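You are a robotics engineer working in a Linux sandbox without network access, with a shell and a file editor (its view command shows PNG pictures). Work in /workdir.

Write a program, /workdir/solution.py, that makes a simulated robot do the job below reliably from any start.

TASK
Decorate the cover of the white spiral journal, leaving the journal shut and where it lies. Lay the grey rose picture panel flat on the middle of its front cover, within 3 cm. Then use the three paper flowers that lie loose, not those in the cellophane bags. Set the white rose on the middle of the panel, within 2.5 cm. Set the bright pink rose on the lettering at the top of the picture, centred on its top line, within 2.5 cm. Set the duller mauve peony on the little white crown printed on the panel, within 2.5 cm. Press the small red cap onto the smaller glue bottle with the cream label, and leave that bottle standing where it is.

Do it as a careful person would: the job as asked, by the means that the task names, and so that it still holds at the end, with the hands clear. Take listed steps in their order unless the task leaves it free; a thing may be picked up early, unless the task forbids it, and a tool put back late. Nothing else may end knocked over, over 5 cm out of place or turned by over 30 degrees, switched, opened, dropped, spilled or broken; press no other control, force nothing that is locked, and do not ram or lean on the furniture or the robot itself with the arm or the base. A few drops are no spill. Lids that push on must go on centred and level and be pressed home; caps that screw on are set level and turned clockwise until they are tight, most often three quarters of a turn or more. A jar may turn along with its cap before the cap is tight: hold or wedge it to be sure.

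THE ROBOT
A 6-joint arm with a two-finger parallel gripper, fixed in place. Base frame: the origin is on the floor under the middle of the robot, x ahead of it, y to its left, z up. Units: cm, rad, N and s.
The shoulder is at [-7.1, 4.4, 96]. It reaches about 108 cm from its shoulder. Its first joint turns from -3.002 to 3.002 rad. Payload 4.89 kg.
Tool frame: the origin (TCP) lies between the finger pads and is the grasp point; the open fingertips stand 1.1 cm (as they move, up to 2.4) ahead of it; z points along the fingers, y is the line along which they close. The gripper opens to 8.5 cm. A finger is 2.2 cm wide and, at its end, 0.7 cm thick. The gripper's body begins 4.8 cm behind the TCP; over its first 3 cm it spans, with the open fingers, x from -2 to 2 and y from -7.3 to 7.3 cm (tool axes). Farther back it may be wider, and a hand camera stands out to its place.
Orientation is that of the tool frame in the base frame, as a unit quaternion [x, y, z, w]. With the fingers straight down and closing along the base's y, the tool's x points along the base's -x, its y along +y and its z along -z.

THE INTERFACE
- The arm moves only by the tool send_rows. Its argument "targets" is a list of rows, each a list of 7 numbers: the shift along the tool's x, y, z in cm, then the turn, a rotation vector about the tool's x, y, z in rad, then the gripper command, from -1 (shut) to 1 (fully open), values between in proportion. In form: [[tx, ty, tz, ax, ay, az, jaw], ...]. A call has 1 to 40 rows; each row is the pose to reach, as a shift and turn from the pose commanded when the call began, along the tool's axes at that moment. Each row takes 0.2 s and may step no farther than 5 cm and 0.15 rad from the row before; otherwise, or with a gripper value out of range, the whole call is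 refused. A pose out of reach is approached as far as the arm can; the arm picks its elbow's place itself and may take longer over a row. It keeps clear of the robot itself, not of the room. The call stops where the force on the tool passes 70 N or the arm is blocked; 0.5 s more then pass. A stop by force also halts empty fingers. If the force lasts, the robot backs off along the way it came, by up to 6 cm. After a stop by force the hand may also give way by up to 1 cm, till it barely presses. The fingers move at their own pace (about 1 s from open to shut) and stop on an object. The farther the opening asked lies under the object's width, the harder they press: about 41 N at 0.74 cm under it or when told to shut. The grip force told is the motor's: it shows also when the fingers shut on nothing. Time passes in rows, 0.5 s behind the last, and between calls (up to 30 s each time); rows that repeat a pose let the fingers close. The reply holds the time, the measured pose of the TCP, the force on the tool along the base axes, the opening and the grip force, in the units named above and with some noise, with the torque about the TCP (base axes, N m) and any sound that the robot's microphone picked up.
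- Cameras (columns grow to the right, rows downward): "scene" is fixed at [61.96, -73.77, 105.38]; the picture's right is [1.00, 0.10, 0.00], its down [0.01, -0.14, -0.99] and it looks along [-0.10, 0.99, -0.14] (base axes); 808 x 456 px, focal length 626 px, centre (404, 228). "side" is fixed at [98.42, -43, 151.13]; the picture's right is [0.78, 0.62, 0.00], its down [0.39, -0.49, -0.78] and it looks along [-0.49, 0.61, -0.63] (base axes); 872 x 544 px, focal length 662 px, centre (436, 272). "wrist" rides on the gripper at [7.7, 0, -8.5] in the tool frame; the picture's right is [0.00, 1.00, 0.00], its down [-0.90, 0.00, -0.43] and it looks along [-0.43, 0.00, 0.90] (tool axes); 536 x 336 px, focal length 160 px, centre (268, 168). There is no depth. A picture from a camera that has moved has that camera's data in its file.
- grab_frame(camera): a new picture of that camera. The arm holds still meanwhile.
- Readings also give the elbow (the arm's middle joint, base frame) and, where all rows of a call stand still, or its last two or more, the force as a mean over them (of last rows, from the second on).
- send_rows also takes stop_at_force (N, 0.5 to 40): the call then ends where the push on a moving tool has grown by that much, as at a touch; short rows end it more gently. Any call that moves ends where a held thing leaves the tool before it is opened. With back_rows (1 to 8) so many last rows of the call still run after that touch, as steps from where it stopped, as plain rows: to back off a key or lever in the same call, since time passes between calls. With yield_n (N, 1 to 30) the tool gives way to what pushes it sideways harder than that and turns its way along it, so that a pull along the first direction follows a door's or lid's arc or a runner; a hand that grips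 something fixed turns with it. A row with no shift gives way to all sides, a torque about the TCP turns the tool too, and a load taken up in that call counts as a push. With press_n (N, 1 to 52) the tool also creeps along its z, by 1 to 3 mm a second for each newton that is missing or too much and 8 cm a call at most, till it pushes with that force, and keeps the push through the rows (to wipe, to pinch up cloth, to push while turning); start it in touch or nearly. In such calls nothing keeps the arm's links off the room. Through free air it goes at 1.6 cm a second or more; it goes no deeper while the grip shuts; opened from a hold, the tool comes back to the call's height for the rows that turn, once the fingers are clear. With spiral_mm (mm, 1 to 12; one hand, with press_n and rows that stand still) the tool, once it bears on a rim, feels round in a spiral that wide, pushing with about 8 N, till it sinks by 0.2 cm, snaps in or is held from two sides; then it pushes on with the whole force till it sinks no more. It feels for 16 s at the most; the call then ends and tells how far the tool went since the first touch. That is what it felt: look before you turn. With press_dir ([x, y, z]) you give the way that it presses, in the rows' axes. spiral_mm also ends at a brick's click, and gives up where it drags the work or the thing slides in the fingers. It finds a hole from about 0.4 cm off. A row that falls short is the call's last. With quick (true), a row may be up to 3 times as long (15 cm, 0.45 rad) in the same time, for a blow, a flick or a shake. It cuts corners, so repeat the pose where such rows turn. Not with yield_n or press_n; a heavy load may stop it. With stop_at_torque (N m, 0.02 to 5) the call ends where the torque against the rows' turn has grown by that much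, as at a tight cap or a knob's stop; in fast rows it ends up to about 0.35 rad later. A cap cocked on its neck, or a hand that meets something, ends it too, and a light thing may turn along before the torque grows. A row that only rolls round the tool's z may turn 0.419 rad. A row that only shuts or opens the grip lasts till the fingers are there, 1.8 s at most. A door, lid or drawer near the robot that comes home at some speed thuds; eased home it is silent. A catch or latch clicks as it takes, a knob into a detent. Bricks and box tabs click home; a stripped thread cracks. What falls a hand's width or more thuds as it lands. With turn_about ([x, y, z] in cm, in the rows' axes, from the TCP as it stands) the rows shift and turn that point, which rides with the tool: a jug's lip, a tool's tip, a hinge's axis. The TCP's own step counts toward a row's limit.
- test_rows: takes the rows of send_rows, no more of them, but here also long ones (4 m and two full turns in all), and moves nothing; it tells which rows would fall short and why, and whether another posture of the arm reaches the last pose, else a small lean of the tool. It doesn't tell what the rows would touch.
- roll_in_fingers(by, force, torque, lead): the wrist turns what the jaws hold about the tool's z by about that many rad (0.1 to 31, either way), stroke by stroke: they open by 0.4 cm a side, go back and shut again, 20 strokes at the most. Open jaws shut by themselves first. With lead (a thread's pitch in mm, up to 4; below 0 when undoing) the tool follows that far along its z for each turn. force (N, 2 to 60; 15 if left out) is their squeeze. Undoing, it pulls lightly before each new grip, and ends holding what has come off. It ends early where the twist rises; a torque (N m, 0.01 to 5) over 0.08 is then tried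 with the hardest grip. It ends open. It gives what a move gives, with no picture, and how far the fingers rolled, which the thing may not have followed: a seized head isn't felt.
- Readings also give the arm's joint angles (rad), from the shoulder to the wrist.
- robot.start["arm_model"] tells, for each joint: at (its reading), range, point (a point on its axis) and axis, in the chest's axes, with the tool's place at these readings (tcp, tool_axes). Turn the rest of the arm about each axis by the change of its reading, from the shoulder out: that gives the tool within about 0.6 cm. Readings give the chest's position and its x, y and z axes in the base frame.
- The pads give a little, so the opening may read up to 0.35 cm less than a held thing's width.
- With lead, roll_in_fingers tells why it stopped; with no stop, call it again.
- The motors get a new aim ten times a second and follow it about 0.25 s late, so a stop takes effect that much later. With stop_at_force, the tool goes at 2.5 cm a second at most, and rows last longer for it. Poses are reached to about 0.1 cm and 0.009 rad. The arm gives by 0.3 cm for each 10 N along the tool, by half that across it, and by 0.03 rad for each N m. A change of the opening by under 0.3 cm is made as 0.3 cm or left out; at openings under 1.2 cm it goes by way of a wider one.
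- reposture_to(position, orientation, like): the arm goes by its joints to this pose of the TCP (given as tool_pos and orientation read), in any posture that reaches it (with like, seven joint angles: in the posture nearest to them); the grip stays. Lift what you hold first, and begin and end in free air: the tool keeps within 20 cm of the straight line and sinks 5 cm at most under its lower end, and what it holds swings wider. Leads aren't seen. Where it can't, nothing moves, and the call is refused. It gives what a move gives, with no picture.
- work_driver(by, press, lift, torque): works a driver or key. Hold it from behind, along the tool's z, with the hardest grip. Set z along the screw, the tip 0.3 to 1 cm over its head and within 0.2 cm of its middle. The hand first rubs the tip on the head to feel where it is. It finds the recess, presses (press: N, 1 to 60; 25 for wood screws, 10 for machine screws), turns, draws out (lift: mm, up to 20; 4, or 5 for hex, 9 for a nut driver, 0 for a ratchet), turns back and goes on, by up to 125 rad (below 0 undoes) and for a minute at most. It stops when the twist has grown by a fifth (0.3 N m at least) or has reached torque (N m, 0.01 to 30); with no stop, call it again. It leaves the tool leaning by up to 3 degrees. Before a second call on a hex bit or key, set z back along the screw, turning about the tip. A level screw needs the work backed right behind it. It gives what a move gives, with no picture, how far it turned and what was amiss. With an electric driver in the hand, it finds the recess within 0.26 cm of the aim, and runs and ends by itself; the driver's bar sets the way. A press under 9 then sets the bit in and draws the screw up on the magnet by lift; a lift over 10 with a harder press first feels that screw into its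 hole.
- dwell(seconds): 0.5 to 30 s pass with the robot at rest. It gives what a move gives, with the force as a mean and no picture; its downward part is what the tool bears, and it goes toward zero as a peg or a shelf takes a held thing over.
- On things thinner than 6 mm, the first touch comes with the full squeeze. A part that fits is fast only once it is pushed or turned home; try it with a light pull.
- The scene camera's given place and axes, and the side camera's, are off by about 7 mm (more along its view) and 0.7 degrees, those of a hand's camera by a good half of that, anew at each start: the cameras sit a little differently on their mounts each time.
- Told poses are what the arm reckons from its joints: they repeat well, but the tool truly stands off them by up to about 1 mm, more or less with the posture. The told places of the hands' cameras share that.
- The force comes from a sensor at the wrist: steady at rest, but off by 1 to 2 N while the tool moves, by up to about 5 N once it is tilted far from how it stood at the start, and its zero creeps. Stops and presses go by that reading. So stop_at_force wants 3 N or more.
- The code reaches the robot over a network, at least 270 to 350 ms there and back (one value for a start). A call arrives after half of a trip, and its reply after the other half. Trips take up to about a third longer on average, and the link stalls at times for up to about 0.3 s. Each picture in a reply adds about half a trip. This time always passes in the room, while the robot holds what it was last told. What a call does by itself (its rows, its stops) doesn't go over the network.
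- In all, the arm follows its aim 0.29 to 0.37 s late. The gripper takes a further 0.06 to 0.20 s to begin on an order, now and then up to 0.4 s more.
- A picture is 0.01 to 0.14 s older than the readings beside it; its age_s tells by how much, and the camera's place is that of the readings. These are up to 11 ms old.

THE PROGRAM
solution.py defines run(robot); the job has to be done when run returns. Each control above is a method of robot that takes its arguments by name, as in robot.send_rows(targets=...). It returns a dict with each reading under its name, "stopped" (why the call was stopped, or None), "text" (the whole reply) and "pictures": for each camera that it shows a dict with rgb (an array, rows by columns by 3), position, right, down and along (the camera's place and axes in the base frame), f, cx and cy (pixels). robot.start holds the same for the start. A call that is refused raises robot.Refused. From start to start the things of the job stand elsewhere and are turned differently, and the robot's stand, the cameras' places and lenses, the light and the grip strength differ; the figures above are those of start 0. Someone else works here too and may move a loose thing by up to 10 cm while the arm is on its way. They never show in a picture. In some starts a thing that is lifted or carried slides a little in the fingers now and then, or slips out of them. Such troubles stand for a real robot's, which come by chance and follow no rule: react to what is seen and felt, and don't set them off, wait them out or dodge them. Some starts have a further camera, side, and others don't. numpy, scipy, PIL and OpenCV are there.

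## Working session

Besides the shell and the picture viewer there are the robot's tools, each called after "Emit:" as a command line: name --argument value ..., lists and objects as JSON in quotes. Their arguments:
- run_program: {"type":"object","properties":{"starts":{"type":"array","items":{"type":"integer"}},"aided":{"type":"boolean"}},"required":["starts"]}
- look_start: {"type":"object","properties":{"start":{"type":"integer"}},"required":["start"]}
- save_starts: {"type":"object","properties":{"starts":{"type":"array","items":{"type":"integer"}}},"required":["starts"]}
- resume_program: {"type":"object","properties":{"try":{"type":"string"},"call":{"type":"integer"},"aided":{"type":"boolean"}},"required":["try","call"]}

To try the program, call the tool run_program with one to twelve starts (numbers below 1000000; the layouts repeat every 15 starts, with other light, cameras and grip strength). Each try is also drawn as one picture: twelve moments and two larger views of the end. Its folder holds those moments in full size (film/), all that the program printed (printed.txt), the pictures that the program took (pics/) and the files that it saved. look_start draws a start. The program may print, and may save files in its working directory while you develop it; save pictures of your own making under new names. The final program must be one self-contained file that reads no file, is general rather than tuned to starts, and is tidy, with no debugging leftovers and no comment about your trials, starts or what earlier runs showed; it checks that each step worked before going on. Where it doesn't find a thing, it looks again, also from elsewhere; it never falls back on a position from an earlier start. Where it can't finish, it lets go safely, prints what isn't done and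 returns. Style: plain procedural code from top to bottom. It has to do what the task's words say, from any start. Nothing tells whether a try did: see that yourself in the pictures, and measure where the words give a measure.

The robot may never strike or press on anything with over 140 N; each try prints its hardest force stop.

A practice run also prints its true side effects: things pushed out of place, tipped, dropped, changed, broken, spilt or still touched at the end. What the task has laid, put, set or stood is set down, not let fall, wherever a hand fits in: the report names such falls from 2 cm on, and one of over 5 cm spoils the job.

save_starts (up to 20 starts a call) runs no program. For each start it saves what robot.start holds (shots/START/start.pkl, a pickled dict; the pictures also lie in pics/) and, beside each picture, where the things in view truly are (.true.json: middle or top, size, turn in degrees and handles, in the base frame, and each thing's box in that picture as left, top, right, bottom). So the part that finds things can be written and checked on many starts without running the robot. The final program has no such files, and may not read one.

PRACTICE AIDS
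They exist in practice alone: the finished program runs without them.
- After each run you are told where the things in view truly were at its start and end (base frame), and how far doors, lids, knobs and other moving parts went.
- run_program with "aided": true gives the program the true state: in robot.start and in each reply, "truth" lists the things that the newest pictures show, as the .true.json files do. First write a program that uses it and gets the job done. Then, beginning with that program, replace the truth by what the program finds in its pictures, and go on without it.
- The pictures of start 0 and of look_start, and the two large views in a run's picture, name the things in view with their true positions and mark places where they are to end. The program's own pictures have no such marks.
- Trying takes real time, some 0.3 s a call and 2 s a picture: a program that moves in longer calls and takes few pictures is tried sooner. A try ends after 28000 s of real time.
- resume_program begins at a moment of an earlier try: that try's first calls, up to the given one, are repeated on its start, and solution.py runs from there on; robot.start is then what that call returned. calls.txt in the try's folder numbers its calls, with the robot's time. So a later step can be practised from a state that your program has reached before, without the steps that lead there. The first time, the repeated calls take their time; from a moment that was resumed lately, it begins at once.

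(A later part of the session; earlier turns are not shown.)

View /workdir/view/side_0.png

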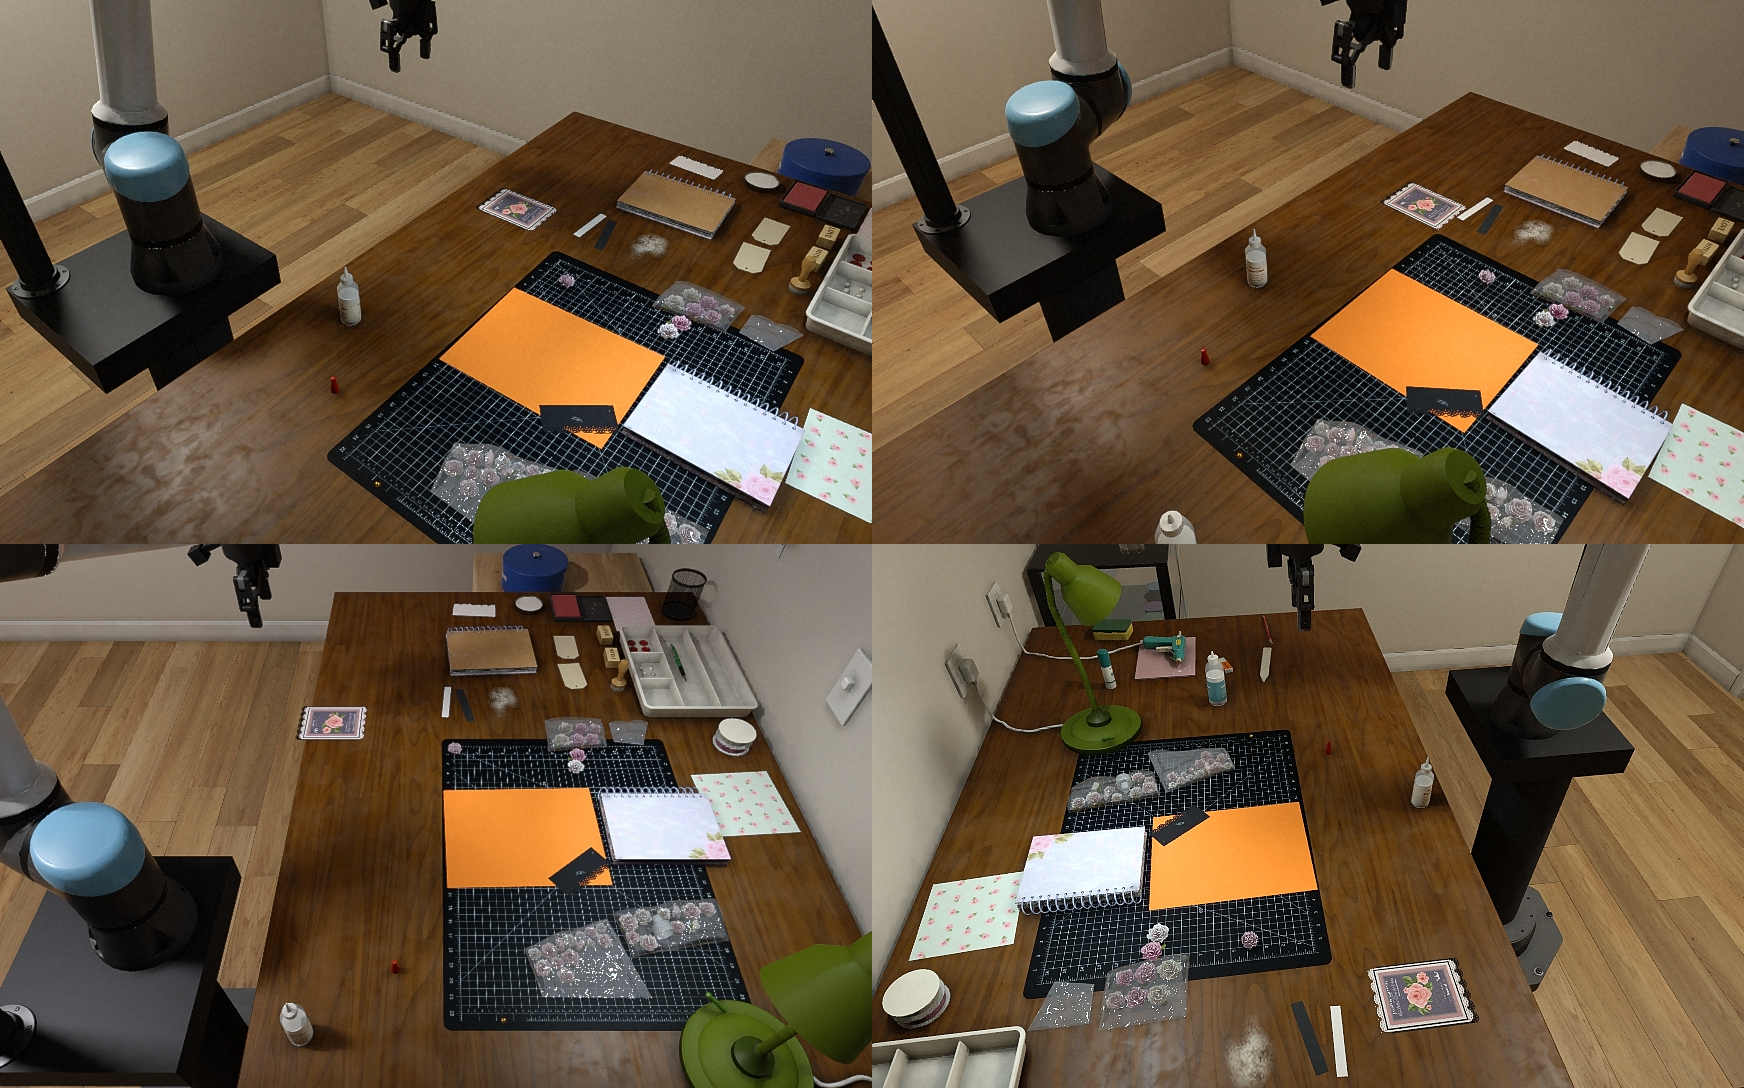

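View /workdir/view/scene_0.png

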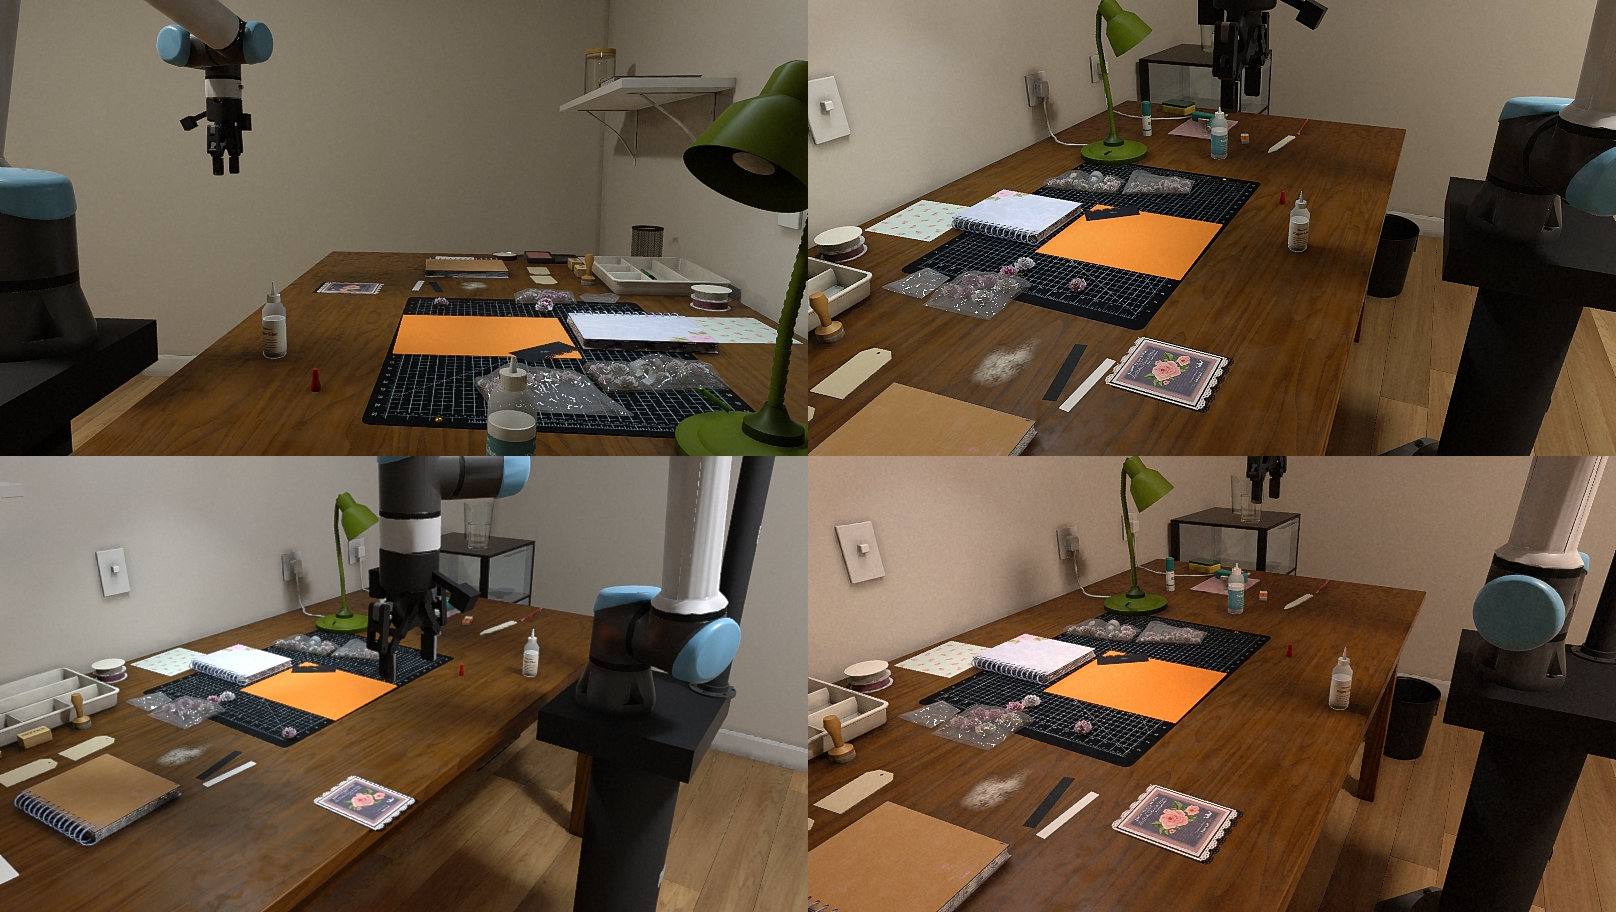

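View /workdir/view/side_1.png

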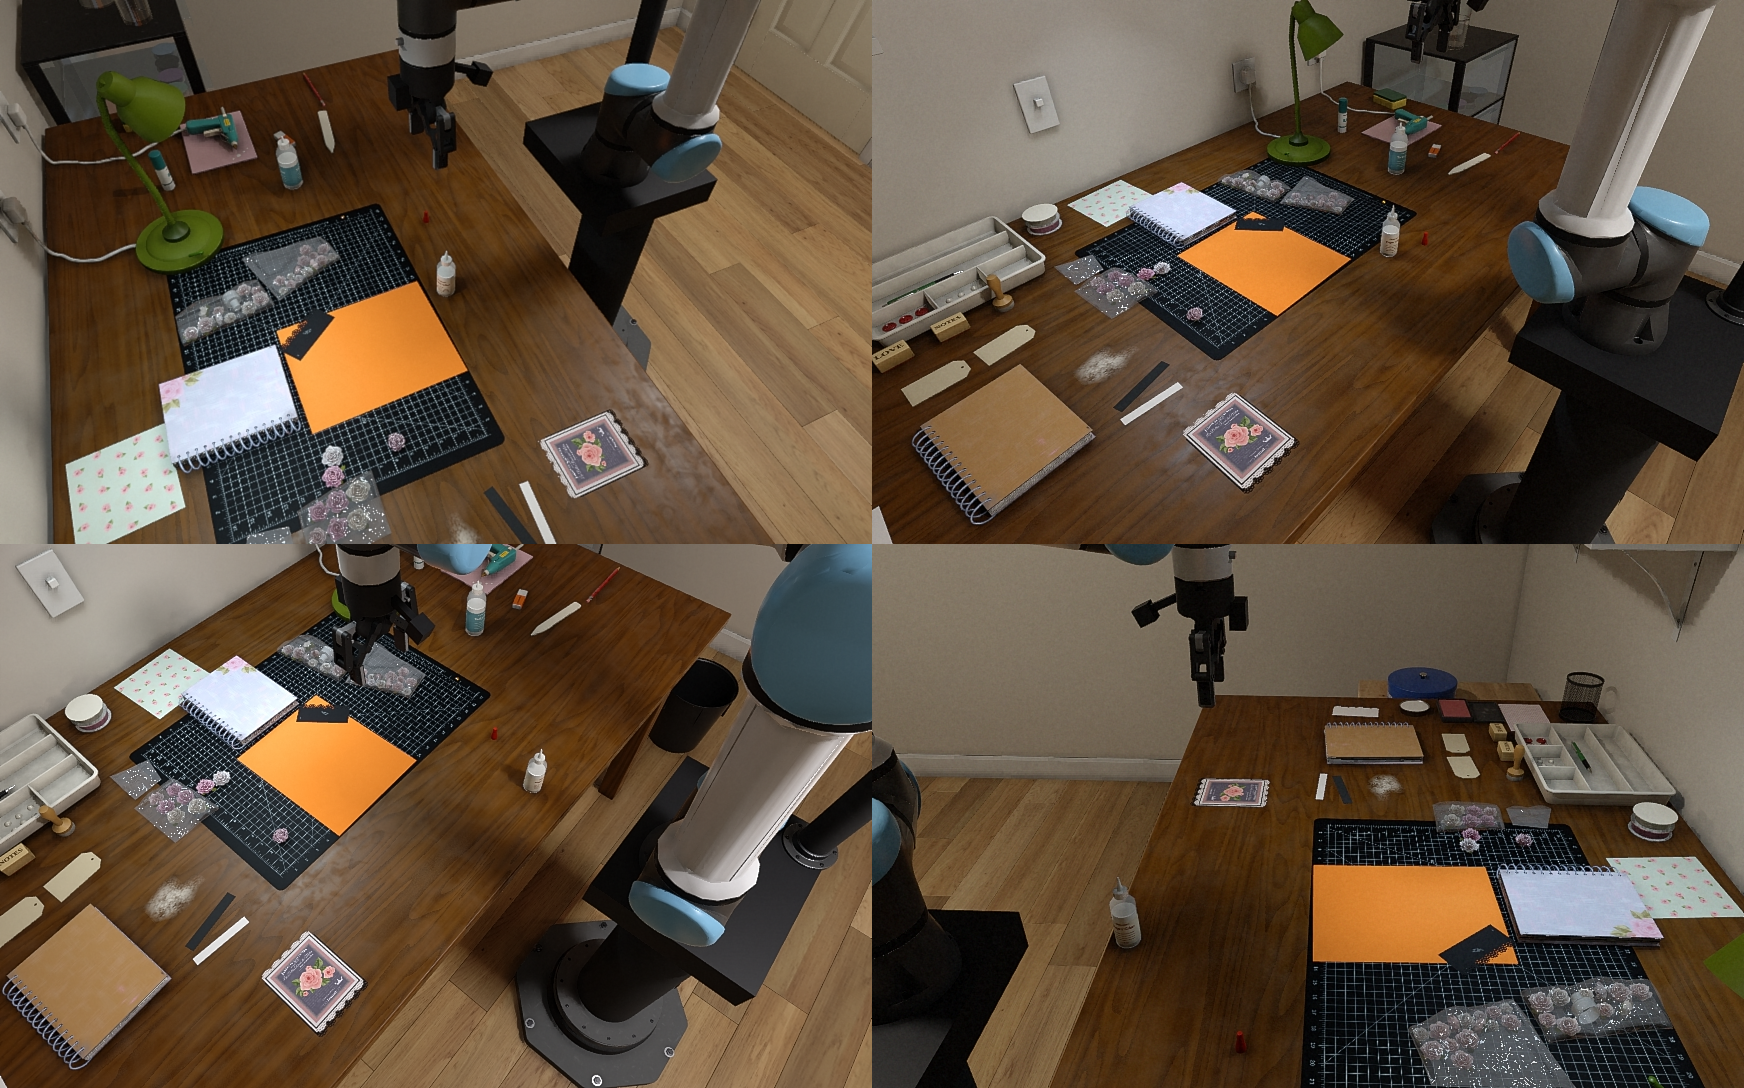

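View /workdir/view/wrist_0.png

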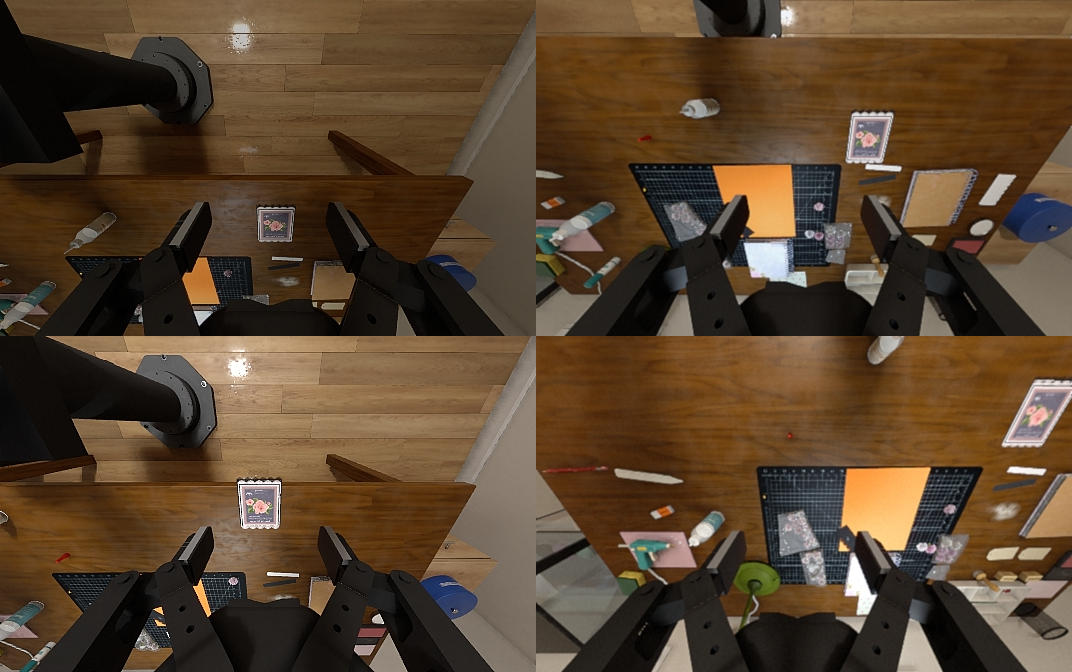

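```bash
cd /workdir; mkdir -p dev; cat > dev/base.py <<'E'
import numpy as np, cv2
from scipy.spatial.transform import Rotation as Rot
S={}
def note(r):
    S['r']=r; S['p']=np.array(r['tool_pos'],float); S['R']=Rot.from_quat(r['orientation']).as_matrix(); return r
def pose(yaw=0.,tilt=0.):
    """fingers down, camera behind; tilt leans the fingers toward the heading yaw"""
    return Rot.from_euler('z',yaw).as_matrix()@Rot.from_euler('y',-tilt).as_matrix()@np.diag([-1.,1,-1])
def rows_to(p,R,jaw,step=4.5,turn=0.14):
    d=S['R'].T@(np.array(p,float)-S['p']); w=Rot.from_matrix(S['R'].T@R).as_rotvec()
    n=max(1,int(np.ceil(max(np.linalg.norm(d)/step,np.linalg.norm(w)/turn))))
    return [[*(d*k/n),*(w*k/n),jaw] for k in range(1,n+1)]
def go(p,R=None,jaw=None,step=4.5,turn=0.14,**kw):
    R=S['R'] if R is None else R
    if jaw is not None: S['jaw']=jaw
    while True:
        rows=rows_to(p,R,S['jaw'],step,turn)
        r=note(S['robot'].send_rows(targets=[[float(x) for x in q] for q in rows[:40]],**kw))
        if len(rows)<=40 or r['stopped']: break
    print('go',np.round(p,2),'->',r['tool_pos'],'F',r['contact_force'],'w',r['gripper_width'],r['grip_force'],r['stopped'],'q',r['joint angles'])
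    return r
def look(c='wrist'):
    return S['robot'].grab_frame(camera=c)['pictures'][c]
def begin(robot):
    S['robot']=robot; S['jaw']=1.; note(robot.start)
E
cat > dev/e1.py <<'E'
def run(robot):
    begin(robot)
    r=go([35,56,105],pose()); print(r['text']); print(r.keys(), r['pictures'].keys())
    g=robot.grab_frame(camera='wrist'); print(g['text'], g.keys())
    go([37,58,85],pose()); look()
    go([40,58,79],pose()); look()
    go([58,41,85],pose()); look()
    go([58,41,79],pose()); look()
    go([78,43,85],pose()); look()
    go([78,43,80],pose()); look()
    go([88,26,95],pose(0.2,0.4)); look()
    go([88,26,85],pose(0.2,0.4)); look()
    go([60,10,100],pose()); look()
    go([44,0,82],pose()); look()
    go([44,0,92],pose()); look()
    go([34.7,12.8,92],pose()); look()
    go([34.7,12.8,88],pose()); look(); look('side')
    print(robot.test_rows(targets=[[-80,0,0,0,0,0,1]]))
E
cat dev/base.py dev/e1.py > solution.py
```

```text
(no output)
```

Emit:
run_program --starts '[0]' --aided true

```text
start 0: the program ran to its end; ended at 38 s after 30 calls; force stops 0; side effects: none; picture: runs/003_start0/film.png
truly, at the start (base frame, cm): rose picture panel middle [37.4, 58.8, 75.1], turned -90.0 degrees; front of the white journal top [91.0, 26.2, 77.0], turned -90.0 degrees; full-blown white paper rose middle [77.9, 42.5, 76.0], turned -90.0 degrees; full-blown pink paper rose middle [78.7, 45.8, 76.0], turned -90.0 degrees; back of the picture panel, along its top edge top [42.8, 58.8, 75.0], turned 90.0 degrees; paper peony middle [58.5, 41.4, 76.0], turned -90.0 degrees; lower right corner of the picture panel top [33.8, 56.0, 75.1], turned -90.0 degrees; paper glue bottle middle [34.7, 12.8, 80.6], turned 157.0 degrees
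truly, at the end (base frame, cm): rose picture panel middle [37.4, 58.8, 75.1], turned -90.0 degrees; front of the white journal top [91.0, 26.2, 77.0], turned -90.0 degrees; full-blown white paper rose middle [77.9, 42.5, 76.0], turned -90.0 degrees; full-blown pink paper rose middle [78.7, 45.8, 76.0], turned -90.0 degrees; back of the picture panel, along its top edge top [42.8, 58.8, 75.0], turned 90.0 degrees; paper peony middle [58.5, 41.4, 76.0], turned -90.0 degrees; lower right corner of the picture panel top [33.8, 56.0, 75.1], turned -90.0 degrees; paper glue bottle middle [34.7, 12.8, 80.6], turned 157.0 degrees; red nozzle cap middle [44.0, 0.0, 76.4], turned -90.0 degrees; ivory paper rosebud middle [65.6, 2.4, 75.7], turned -12.0 degrees; gold stud middle [60.1, -7.9, 75.4], turned -90.0 degrees; card sheet middle [65.9, 26.1, 75.2], its own corners [[51.7, 36.8, 75.2], [52.2, 14.8, 75.2], [80.2, 15.4, 75.2], [79.6, 37.4, 75.2]], 100% lying open; small pale pink paper rose middle [66.6, -0.1, 75.9], turned 89.0 degrees; small pale pink paper rose middle [67.8, 2.8, 75.9], turned -120.0 degrees; small pale pink paper rose middle [69.6, 3.8, 76.4], turned 119.0 degrees; pale pink paper rosebud middle [68.9, 0.8, 75.8], turned 155.0 degrees
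truly, parts that move: brown journal cover turns from 0 (shut) to 180 (open) degrees: -0 at the start, -0 to -0 on the way, -0 at the end; first chipboard page of the brown journal turns from 0 (shut) to 180 (open) degrees: -0 at the start, -0 to -0 on the way, -0 at the end; second chipboard page of the brown journal turns from 0 (shut) to 180 (open) degrees: -0 at the start, -0 to -0 on the way, -0 at the end; third chipboard page of the brown journal turns from 0 (shut) to 180 (open) degrees: -0 at the start, -0 to -0 on the way, -0 at the end; fourth chipboard page of the brown journal turns from 0 (shut) to 180 (open) degrees: -0 at the start, -0 to -0 on the way, -0 at the end; fifth chipboard page of the brown journal turns from 0 (shut) to 180 (open) degrees: -0 at the start, -0 to -0 on the way, -0 at the end; white journal cover turns from 0 (shut) to 180 (open) degrees: -0 at the start, -0 to -0 on the way, -0 at the end; first chipboard page of the white journal turns from 0 (shut) to 180 (open) degrees: -0 at the start, -0 to -0 on the way, -0 at the end
fall short': 'row 1 (row 1: joint 3 at its end (1 is at the shoulder); short by 18.5 cm and 0.0 rad; no clear posture reaches the last pose from here)', 'truth': [{'name': 'rose picture panel', 'centre': [37.4, 58.8, 75.1], 'size': [10.6, 14.0, 0.1], 'yaw': -90.0, 'tilt': 0, 'foot_top_z': [75.0, 75.1]}, {'name': 'front of the white journal', 'top': [91.0, 26.2, 77.0], 'size': [12.8, 18.8], 'yaw': -90.0}, {'name': 'full-blown white paper rose', 'centre': [77.9, 42.5, 76.0], 'size': [3.5, 3.4, 1.6], 'yaw': -90.0, 'tilt': 0, 'foot_top_z': [75.2, 76.8]}, {'name': 'full-blown pink paper rose', 'centre': [78.7, 45.8, 76.0], 'size': [3.4, 3.2, 1.6], 'yaw': -90.0, 'tilt': 0, 'foot_top_z': [75.2, 76.8]}, {'name': 'back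 of the picture panel, along its top edge', 'top': [42.8, 58.8, 75.0], 'size': [11.0, 5.4], 'yaw': 90.0}, {'name': 'paper peony', 'centre': [58.5, 41.4, 76.0], 'size': [6.5, 2.7, 1.7], 'yaw': -90.0, 'tilt': 0, 'foot_top_z': [75.2, 76.9]}, {'name': 'lower right corner of the picture panel', 'top': [33.8, 56.0, 75.1], 'size': [2.8, 2.8], 'yaw': -90.0}, {'name': 'paper glue bottle', 'centre': [34.7, 12.8, 80.6], 'size': [3.4, 3.4, 11.3], 'yaw': 157.0, 'tilt': 0, 'foot_top_z': [75.0, 86.3]}, {'name': 'red nozzle cap', 'centre': [44.0, 0.0, 76.4], 'size': [1.2, 1.4, 2.8], 'yaw': -90.0, 'tilt': 0, 'foot_top_z': [75.0, 77.8]}, {'name': 'ivory paper rosebud', 'centre': [65.6, 2.4, 75.7], 'size': [2.0, 1.9, 1.0], 'yaw': -12.0, 'tilt': 0, 'foot_top_z': [75.2, 76.2]}, {'name': 'gold stud', 'centre': [60.1, -7.9, 75.4], 'size': [0.8, 0.8, 0.4], 'yaw': -90.0, 'tilt': 0, 'foot_top_z': [75.2, 75.6]}, {'name': 'card sheet', 'centre': [65.9, 26.1, 75.2], 'corners': [[80.2, 15.4, 75.2], [79.6, 37.4, 75.2], [51.7, 36.8, 75.2], [52.2, 14.8, 75.2]], 'top_z': 75.2, 'own_corners': [[51.7, 36.8, 75.2], [52.2, 14.8, 75.2], [80.2, 15.4, 75.2], [79.6, 37.4, 75.2]], 'lies_open': 1.0}, {'name': 'small pale pink paper rose', 'centre': [66.6, -0.1, 75.9], 'size': [2.7, 2.7, 1.4], 'yaw': 89.0, 'tilt': 0, 'foot_top_z': [75.2, 76.6]}, {'name': 'small pale pink paper rose', 'centre': [67.8, 2.8, 75.9], 'size': [2.7, 2.6, 1.4], 'yaw': -120.0, 'tilt': 0, 'foot_top_z': [75.2, 76.6]}, {'name': 'small pale pink paper rose', 'centre': [69.6, 3.8, 76.4], 'size': [2.5, 2.7, 1.3], 'yaw': 119.0, 'tilt': 100, 'foot_top_z': [74.5, 78.3]}, {'name': 'pale pink paper rosebud', 'centre': [68.9, 0.8, 75.8], 'size': [2.0, 1.9, 1.1], 'yaw': 155.0, 'tilt': 0, 'foot_top_z': [75.2, 76.3]}], 'pictures': {}}
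```

```bash
cd /workdir; ls runs/003_start0 runs/003_start0/pics | head -60; cut -c1-260 runs/003_start0/printed.txt | head -50; head runs/003_start0/calls.txt | cut -c1-200
```

```text
runs/003_start0:
calls.txt
film
film.png
pics
printed.txt
solution.py

runs/003_start0/pics:
000_scene.json
000_scene.png
000_side.json
000_side.png
000_wrist.json
000_wrist.png
002_wrist.json
002_wrist.png
004_wrist.json
004_wrist.png
007_wrist.json
007_wrist.png
010_wrist.json
010_wrist.png
012_wrist.json
012_wrist.png
015_wrist.json
015_wrist.png
017_wrist.json
017_wrist.png
019_wrist.json
019_wrist.png
022_wrist.json
022_wrist.png
025_wrist.json
025_wrist.png
027_wrist.json
027_wrist.png
030_wrist.json
030_wrist.png
032_wrist.json
032_wrist.png
034_wrist.json
034_wrist.png
035_side.json
035_side.png
go [ 35  56 105] -> [34.98, 56.01, 105.0] F [-0.3, 0.2, -0.1] w 8.51 0.1 None q [0.878, 0.314, 0.0, 1.442, 1.752, 1.569, 0.878]
t: 2.1
tool_pos: [34.98, 56.01, 105.0]
orientation: [0.0, 1.0, 0.0, -0.002]
contact_force: [-0.3, 0.2, -0.1]
moment: [-0.03, -0.04, 0.0]
gripper_width: 8.51
grip_force: 0.1
joint angles: [0.878, 0.314, 0.0, 1.442, 1.752, 1.569, 0.878]
elbow: [13.78, 10.5, 136.42]
joints allow a turn about the tool's z of: [2.094, -3.84]
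chest position: [0.01, -0.01, 96.0]
chest axes: [[1.0, -0.0001, 0.0], [0.0001, 1.0, 0.0], [0.0, 0.0, 1.0]]
dict_keys(['stopped', 'text', 't', 'tool_pos', 'orientation', 'contact_force', 'moment', 'gripper_width', 'grip_force', 'joint angles', 'elbow', "joints allow a turn about the tool's z of", 'chest position', 'chest axes', 'truth', 'pictures']) dict_keys([])
taken dict_keys(['stopped', 'text', 'taken', 'truth', 'pictures'])
go [37 58 85] -> [37.09, 58.01, 84.94] F [0.1, -0.1, 0.3] w 8.51 0.0 None q [0.874, 0.56, 0.0, 1.632, 2.19, 1.571, 0.874]
go [40 58 79] -> [40.05, 57.97, 79.08] F [-0.2, 0.5, 0.1] w 8.51 0.0 None q [0.841, 0.672, 0.0, 1.625, 2.3, 1.576, 0.841]
go [58 41 85] -> [57.98, 41.08, 84.94] F [0.0, 0.3, 0.1] w 8.51 0.0 None q [0.466, 0.569, 0.0, 1.618, 2.189, 1.571, 0.466]
go [58 41 79] -> [57.97, 40.91, 79.1] F [-0.2, 0.3, 0.4] w 8.51 0.1 None q [0.463, 0.653, 0.0, 1.658, 2.313, 1.571, 0.463]
go [78 43 85] -> [78.04, 43.01, 84.82] F [-0.6, 0.2, 0.2] w 8.51 0.1 None q [0.377, 0.979, 0.0, 0.864, 1.834, 1.569, 0.377]
go [78 43 80] -> [78.03, 43.03, 80.02] F [0.1, 0.4, 0.6] w 8.51 0.1 None q [0.379, 1.019, 0.0, 0.918, 1.939, 1.571, 0.377]
go [88 26 95] -> [87.97, 25.94, 94.94] F [-0.5, -0.7, 0.3] w 8.51 0.1 None q [0.141, 0.763, 0.0, 1.157, 2.318, 1.539, -0.051]
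go [88 26 85] -> [88.06, 25.93, 85.0] F [0.1, -0.7, 0.4] w 8.51 0.0 None q [0.145, 0.873, 0.0, 1.23, 2.503, 1.552, -0.051]
go [ 60  10 100] -> [59.96, 10.1, 99.97] F [-0.5, 0.0, -0.2] w 8.51 0.0 None q [-0.059, 0.152, 0.0, 1.782, 1.939, 1.574, -0.061]
go [44  0 82] -> [43.9, -0.02, 82.08] F [0.2, 0.2, 0.4] w 8.51 0.1 None q [-0.36, 0.072, 0.0, 2.459, 2.527, 1.573, -0.361]
go [44  0 92] -> [44.0, 0.04, 92.0] F [-0.2, 0.2, -0.4] w 8.51 0.0 None q [-0.358, -0.168, 0.0, 2.325, 2.157, 1.573, -0.36]
go [34.7 12.8 92. ] -> [34.72, 12.85, 91.97] F [-0.1, -0.3, 0.2] w 8.51 0.1 None q [-0.017, -0.377, 0.0, 2.464, 2.089, 1.573, -0.017]
go [34.7 12.8 88. ] -> [34.73, 12.82, 88.02] F [-0.2, 0.0, -0.2] w 8.51 0.1 None q [-0.021, -0.29, 0.0, 2.536, 2.244, 1.569, -0.021]
{'stopped': None, 'text': 'would fall short: row 1 (row 1: joint 3 at its end (1 is at the shoulder); short by 18.5 cm and 0.0 rad; no clear posture reaches the last pose from here)', 'would fall short': 'row 1 (row 1: joint 3 at its end (1 is at the shoulder)
1 2.1 s send_rows
2 2.5 s grab_frame
3 4.7 s send_rows
4 5.1 s grab_frame
5 6.8 s send_rows
6 7.2 s grab_frame
7 10.5 s send_rows
8 10.9 s grab_frame
9 13.5 s send_rows
10 13.9 s grab_frame
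```

```bash
cd /workdir; cat > dev/mont.py <<'E'
import sys,glob
from PIL import Image, ImageDraw
def mont(files,out,cols=3,scale=1.0,crop=None):
    ims=[Image.open(f).convert('RGB') for f in files]
    if crop: ims=[i.crop(crop) for i in ims]
    ims=[i.resize((int(i.width*scale),int(i.height*scale)),Image.LANCZOS) for i in ims]
    w=max(i.width for i in ims);h=max(i.height for i in ims)
    M=Image.new('RGB',(cols*w,((len(ims)+cols-1)//cols)*h))
    for k,i in enumerate(ims):
        ImageDraw.Draw(i).text((3,3),files[k].split('/')[-1],fill=(255,255,0))
        M.paste(i,((k%cols)*w,(k//cols)*h))
    M.save(out)
if __name__=='__main__':
    mont(sys.argv[4:],sys.argv[1],int(sys.argv[2]),float(sys.argv[3]))
E
python3 dev/mont.py view/a.png 3 1 $(ls runs/003_start0/pics/*wrist.png | sed -n '2,13p')
```

```text
(no output)
```

View /workdir/view/a.png

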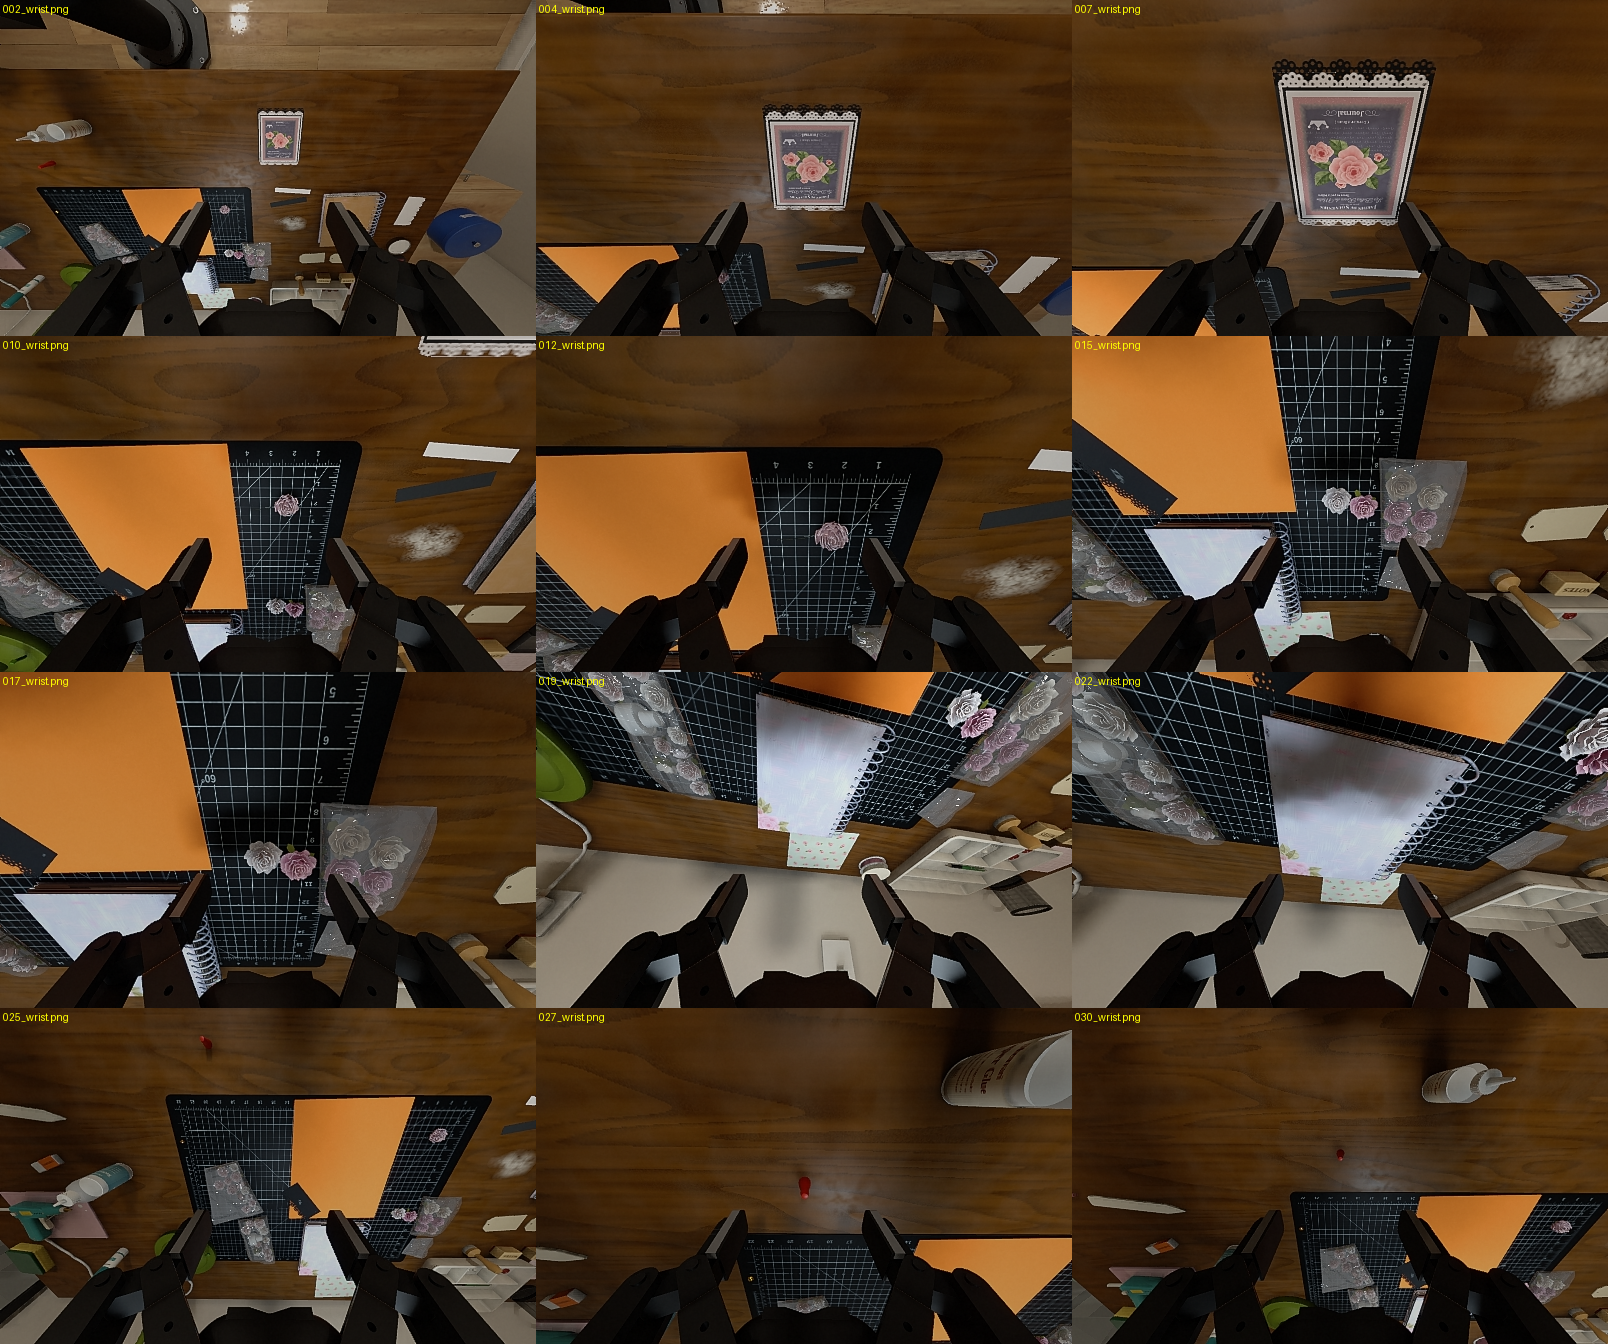

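```bash
cd /workdir; cat > dev/geo.py <<'E'
import json,numpy as np,cv2
from PIL import Image
def load(f):
    f=f[:-4] if f.endswith('.png') else f
    c=json.load(open(f+'.json'))
    for k in ('position','right','down','along'): c[k]=np.array(c[k],float)
    c['rgb']=np.array(Image.open(f+'.png').convert('RGB')); return c
def project(c,P):
    d=np.asarray(P,float)-c['position']; z=d@c['along']
    return np.stack([c['cx']+c['f']*(d@c['right'])/z,c['cy']+c['f']*(d@c['down'])/z],-1)
def top(c,x0,x1,y0,y1,z,res):
    """picture as seen from above: up=+x, left=+y"""
    xs=np.arange(x1,x0,-res); ys=np.arange(y1,y0,-res)
    X,Y=np.meshgrid(xs,ys,indexing='ij')
    uv=project(c,np.stack([X,Y,np.full_like(X,z)],-1)).astype(np.float32)-0.5
    return cv2.remap(c['rgb'],uv[...,0],uv[...,1],cv2.INTER_CUBIC)
E
python3 -c "
import sys; sys.path.insert(0,'dev')
from geo import *
d='runs/003_start0/pics/'
a=top(load(d+'007_wrist'),29.4,45.4,50.8,66.8,75.1,0.025)
b=top(load(d+'012_wrist'),54.5,62.5,37.4,45.4,76.3,0.025)
c=top(load(d+'017_wrist'),74,82,40,48,76.3,0.025)
e=cv2.resize(load(d+'034_wrist')['rgb'][100:260,208:328],None,fx=4,fy=4,interpolation=cv2.INTER_CUBIC)
f=cv2.resize(load(d+'027_wrist')['rgb'][160:200,248:288],None,fx=8,fy=8,interpolation=cv2.INTER_CUBIC)
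g=cv2.resize(load(d+'030_wrist')['rgb'][35:115,370:450],None,fx=4,fy=4,interpolation=cv2.INTER_CUBIC)
Image.fromarray(np.hstack([a,np.vstack([b,c]),e,np.vstack([f,g])])).save('view/a.png')
"
```

```text
(no output)
```

View /workdir/view/a.png

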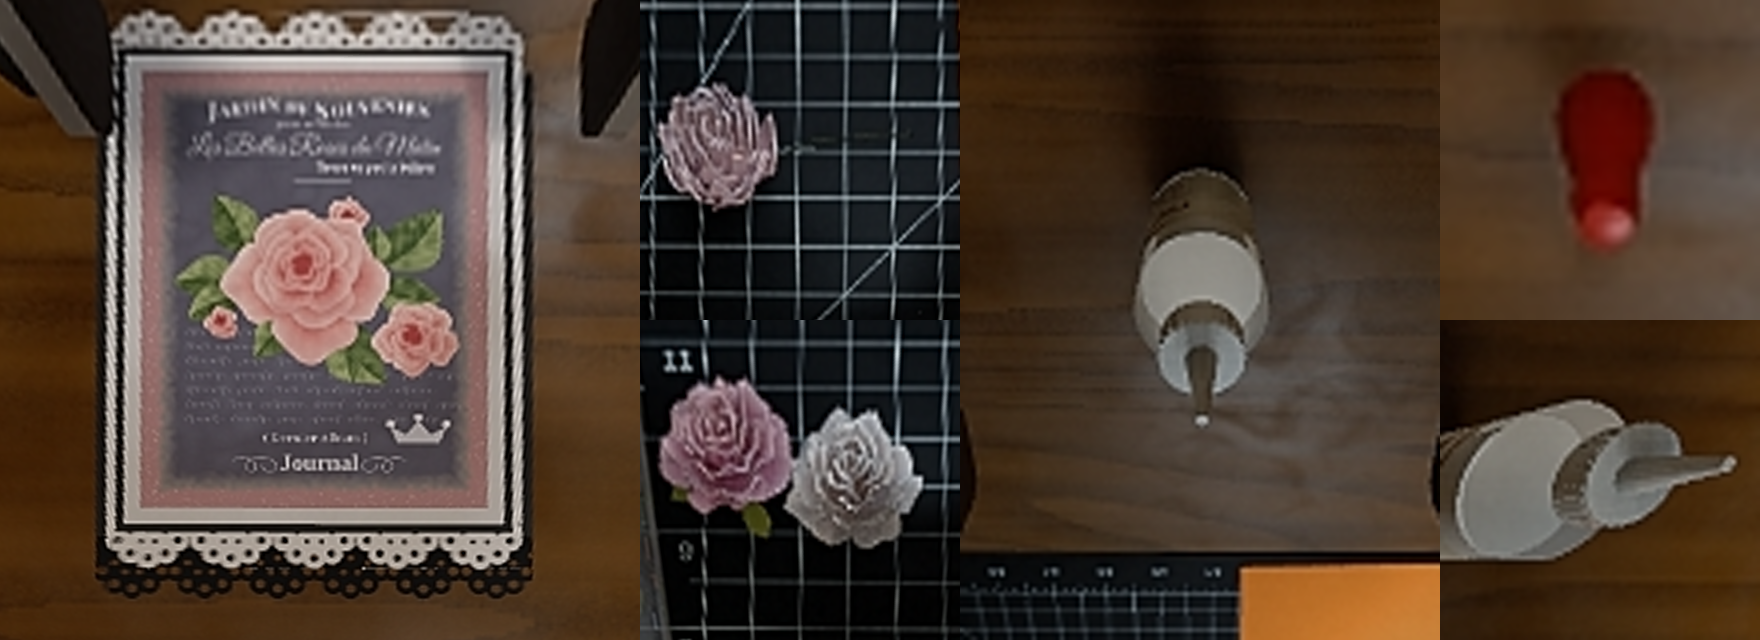

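```bash
cd /workdir; cat > dev/kin.py <<'E'
import pickle,numpy as np
from scipy.spatial.transform import Rotation as Rot
M=pickle.load(open('/workdir/shots/0/start.pkl','rb'))['arm_model']
CH=np.array([0,0,96.])
def fk(q):
    R=np.eye(3);t=np.zeros(3);P=[];A=[]
    for a,p,q0,qq in zip(M['axis'],M['point'],M['at'],q):
        a=np.array(a);p=np.array(p)
        P.append(R@p+t+CH);A.append(R@a)
        Rj=Rot.from_rotvec(a*(qq-q0)).as_matrix()
        t=t+R@(p-Rj@p);R=R@Rj
    return R@M['tcp']+t+CH,R@np.array(M['tool_axes']).T,np.array(P),np.array(A)
def ik(p,R,q):
    q=np.array(q,float);lo,hi=np.array(M['range']).T
    for i in range(200):
        pp,RR,P,A=fk(q)
        e=np.r_[(p-pp)/30,Rot.from_matrix(R@RR.T).as_rotvec()]
        if np.linalg.norm(e)<1e-4:break
        J=np.vstack([np.cross(A,pp-P).T/30,A.T])
        d=J.T@np.linalg.solve(J@J.T+1e-3*np.eye(6),e)
        q=np.clip(q+d*min(1,0.3/np.abs(d).max()),lo,hi)
    return q,np.linalg.norm(e)
def pose(yaw=0.,tilt=0.,roll=0.):
    return Rot.from_euler('z',yaw).as_matrix()@Rot.from_euler('y',-tilt).as_matrix()@np.diag([-1.,1,-1])@Rot.from_euler('z',roll).as_matrix()
E
python3 -c "
import sys; sys.path.insert(0,'dev')
from kin import *
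from geo import *
np.set_printoptions(precision=2,suppress=True)
c=load('runs/003_start0/pics/002_wrist')
for u in (100,268,450):
  r=c['along']+c['right']*(u-268)/c['f']+c['down']*(70-168)/c['f']; print('edge',c['position']+r*(75-c['position'][2])/r[2])
q0=[0.2,0.8,0,1.2,2,1.57,0.2]
for p in ([96.4,26.2,78.8],[101.4,26.2,78.8],[103,27,78.8],[101.4,26.2,86]):
  for t in range(0,45,5):
    q,e=ik(np.array(p),pose(0.15,np.radians(t)),q0)
    if e<1e-3: print(p,t,q);break
for h in (0,15,30,45):
  for roll in (1.571,-1.571):
    for p in ([19,50,75],[24,60,75]):
      q,e=ik(np.array(p),pose(np.radians(h),np.pi/2,roll),[1.3,.5,0,2,4,2.3,roll]); P=fk(q)[2]
      print(h,roll,p,q,round(e,3),P[3],P[4],P[5])
for h in (0,15,30,45):
  for roll in (1.571,-1.571):
      q,e=ik(np.array([89,21,83]),Rot.from_euler('y',0.52).as_matrix()@pose(np.radians(h),np.pi/2,roll),[0,.5,0,2,3.5,1.5,roll]); P=fk(q)[2]
      print(h,roll,q,round(e,3),P[3],P[4],P[5])
"
```

```text
edge [23.17 21.35 75.  ]
edge [23.17 56.09 75.  ]
edge [23.17 93.77 75.  ]
[96.4, 26.2, 78.8] 5 [ 0.14  1.4   0.    0.19  1.68  1.57 -0.01]
[101.4, 26.2, 78.8] 20 [ 0.13  1.37  0.    0.36  2.08  1.56 -0.02]
[103, 27, 78.8] 25 [ 0.14  1.4   0.    0.34  2.18  1.57 -0.01]
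[101.4, 26.2, 86] 20 [ 0.13  1.32  0.    0.29  1.95  1.56 -0.02]
0 1.571 [19, 50, 75] [1.53 1.39 0.   1.55 4.52 2.97 1.57] 0.173 [  6.96  41.83 103.44] [ 7.27 49.47 65.  ] [-5.42 49.97 65.  ]
0 1.571 [24, 60, 75] [1.45 1.46 0.   1.24 4.28 2.97 1.57] 0.07 [ 10.38  42.03 100.52] [12.37 58.47 65.  ] [-0.24 59.99 65.  ]
0 -1.571 [19, 50, 75] [ 1.53  1.39  0.    1.55  4.52  2.97 -1.57] 0.173 [  6.96  41.83 103.43] [ 7.27 49.47 64.99] [-5.42 49.98 64.99]
0 -1.571 [24, 60, 75] [ 1.45  1.46  0.    1.24  4.28  2.97 -1.57] 0.07 [ 10.38  42.03 100.52] [12.37 58.48 64.99] [-0.24 60.   64.99]
15 1.571 [19, 50, 75] [1.5  1.38 0.   1.73 4.68 2.81 1.57] 0.0 [  8.2   41.65 104.17] [ 8.3  42.85 65.  ] [-4.38 43.73 65.  ]
15 1.571 [24, 60, 75] [1.42 1.41 0.   1.46 4.44 2.73 1.57] 0.0 [ 11.61  41.57 102.8 ] [13.18 51.82 65.  ] [ 0.62 53.73 65.  ]
15 -1.571 [19, 50, 75] [ 1.5   1.38  0.    1.73  4.68  2.81 -1.57] 0.0 [  8.2   41.65 104.17] [ 8.29 42.86 64.99] [-4.38 43.74 64.99]
15 -1.571 [24, 60, 75] [ 1.42  1.41  0.    1.46  4.44  2.73 -1.57] 0.0 [ 11.61  41.58 102.79] [13.18 51.83 64.99] [ 0.62 53.74 64.99]
30 1.571 [19, 50, 75] [1.42 1.39 0.   1.9  4.76 2.47 1.57] 0.103 [ 11.39  41.43 103.77] [10.6  35.98 64.96] [-1.97 37.84 64.96]
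30 1.571 [24, 60, 75] [1.35 1.38 0.   1.65 4.6  2.4  1.57] 0.0 [ 14.48  40.88 103.95] [15.43 45.11 65.  ] [ 3.04 47.89 65.  ]
30 -1.571 [19, 50, 75] [ 1.42  1.39  0.    1.9   4.76  2.47 -1.57] 0.103 [ 11.39  41.43 103.77] [10.59 35.99 64.96] [-1.97 37.84 64.96]
30 -1.571 [24, 60, 75] [ 1.35  1.38  0.    1.65  4.6   2.4  -1.57] 0.0 [ 14.47  40.88 103.95] [15.43 45.12 64.99] [ 3.04 47.9  64.99]
45 1.571 [19, 50, 75] [1.28 1.43 0.   2.04 4.76 2.06 1.57] 0.35 [ 17.43  40.51 101.88] [13.8  28.41 64.78] [ 1.64 32.06 64.78]
45 1.571 [24, 60, 75] [1.23 1.38 0.   1.79 4.74 2.02 1.57] 0.0 [ 19.18  39.57 104.18] [18.87 38.66 65.  ] [ 6.89 42.88 65.  ]
45 -1.571 [19, 50, 75] [ 1.28  1.43  0.    2.04  4.76  2.07 -1.57] 0.35 [ 17.42  40.51 101.88] [13.8  28.42 64.78] [ 1.63 32.07 64.78]
45 -1.571 [24, 60, 75] [ 1.23  1.38  0.    1.79  4.74  2.02 -1.57] 0.0 [ 19.17  39.57 104.18] [18.87 38.67 64.99] [ 6.88 42.89 64.99]
0 1.571 [0.12 1.02 0.   1.5  3.57 1.68 1.63] 0.0 [ 41.88   5.05 118.21] [64.56  7.78 86.36] [63.03 20.4  86.36]
0 -1.571 [ 0.12  1.02  0.    1.5   3.57  1.68 -1.51] 0.0 [ 41.88   5.05 118.21] [64.56  7.79 86.36] [63.03 20.4  86.36]
15 1.571 [0.02 1.02 0.   1.53 3.6  1.33 1.58] 0.0 [ 42.09   1.47 118.39] [64.04  1.93 85.92] [63.77 14.63 85.92]
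15 -1.571 [ 0.02  1.02  0.    1.53  3.6   1.33 -1.56] 0.0 [ 42.09   1.47 118.39] [64.03  1.93 85.92] [63.76 14.63 85.92]
30 1.571 [-0.07  1.05  0.    1.5   3.57  0.99  1.53] 0.0 [ 42.77  -1.87 117.24] [64.78 -3.42 84.84] [65.66  9.26 84.84]
30 -1.571 [-0.07  1.05  0.    1.5   3.57  0.99 -1.61] 0.0 [ 42.77  -1.86 117.24] [64.77 -3.41 84.84] [65.66  9.26 84.84]
45 1.571 [-0.14  1.11  0.    1.4   3.48  0.67  1.46] 0.0 [ 43.79  -4.64 114.88] [66.74 -7.9  83.27] [68.52  4.68 83.27]
45 -1.571 [-0.14  1.11  0.    1.4   3.48  0.67 -1.68] 0.0 [ 43.79  -4.64 114.88] [66.73 -7.89 83.27] [68.51  4.69 83.27]
```

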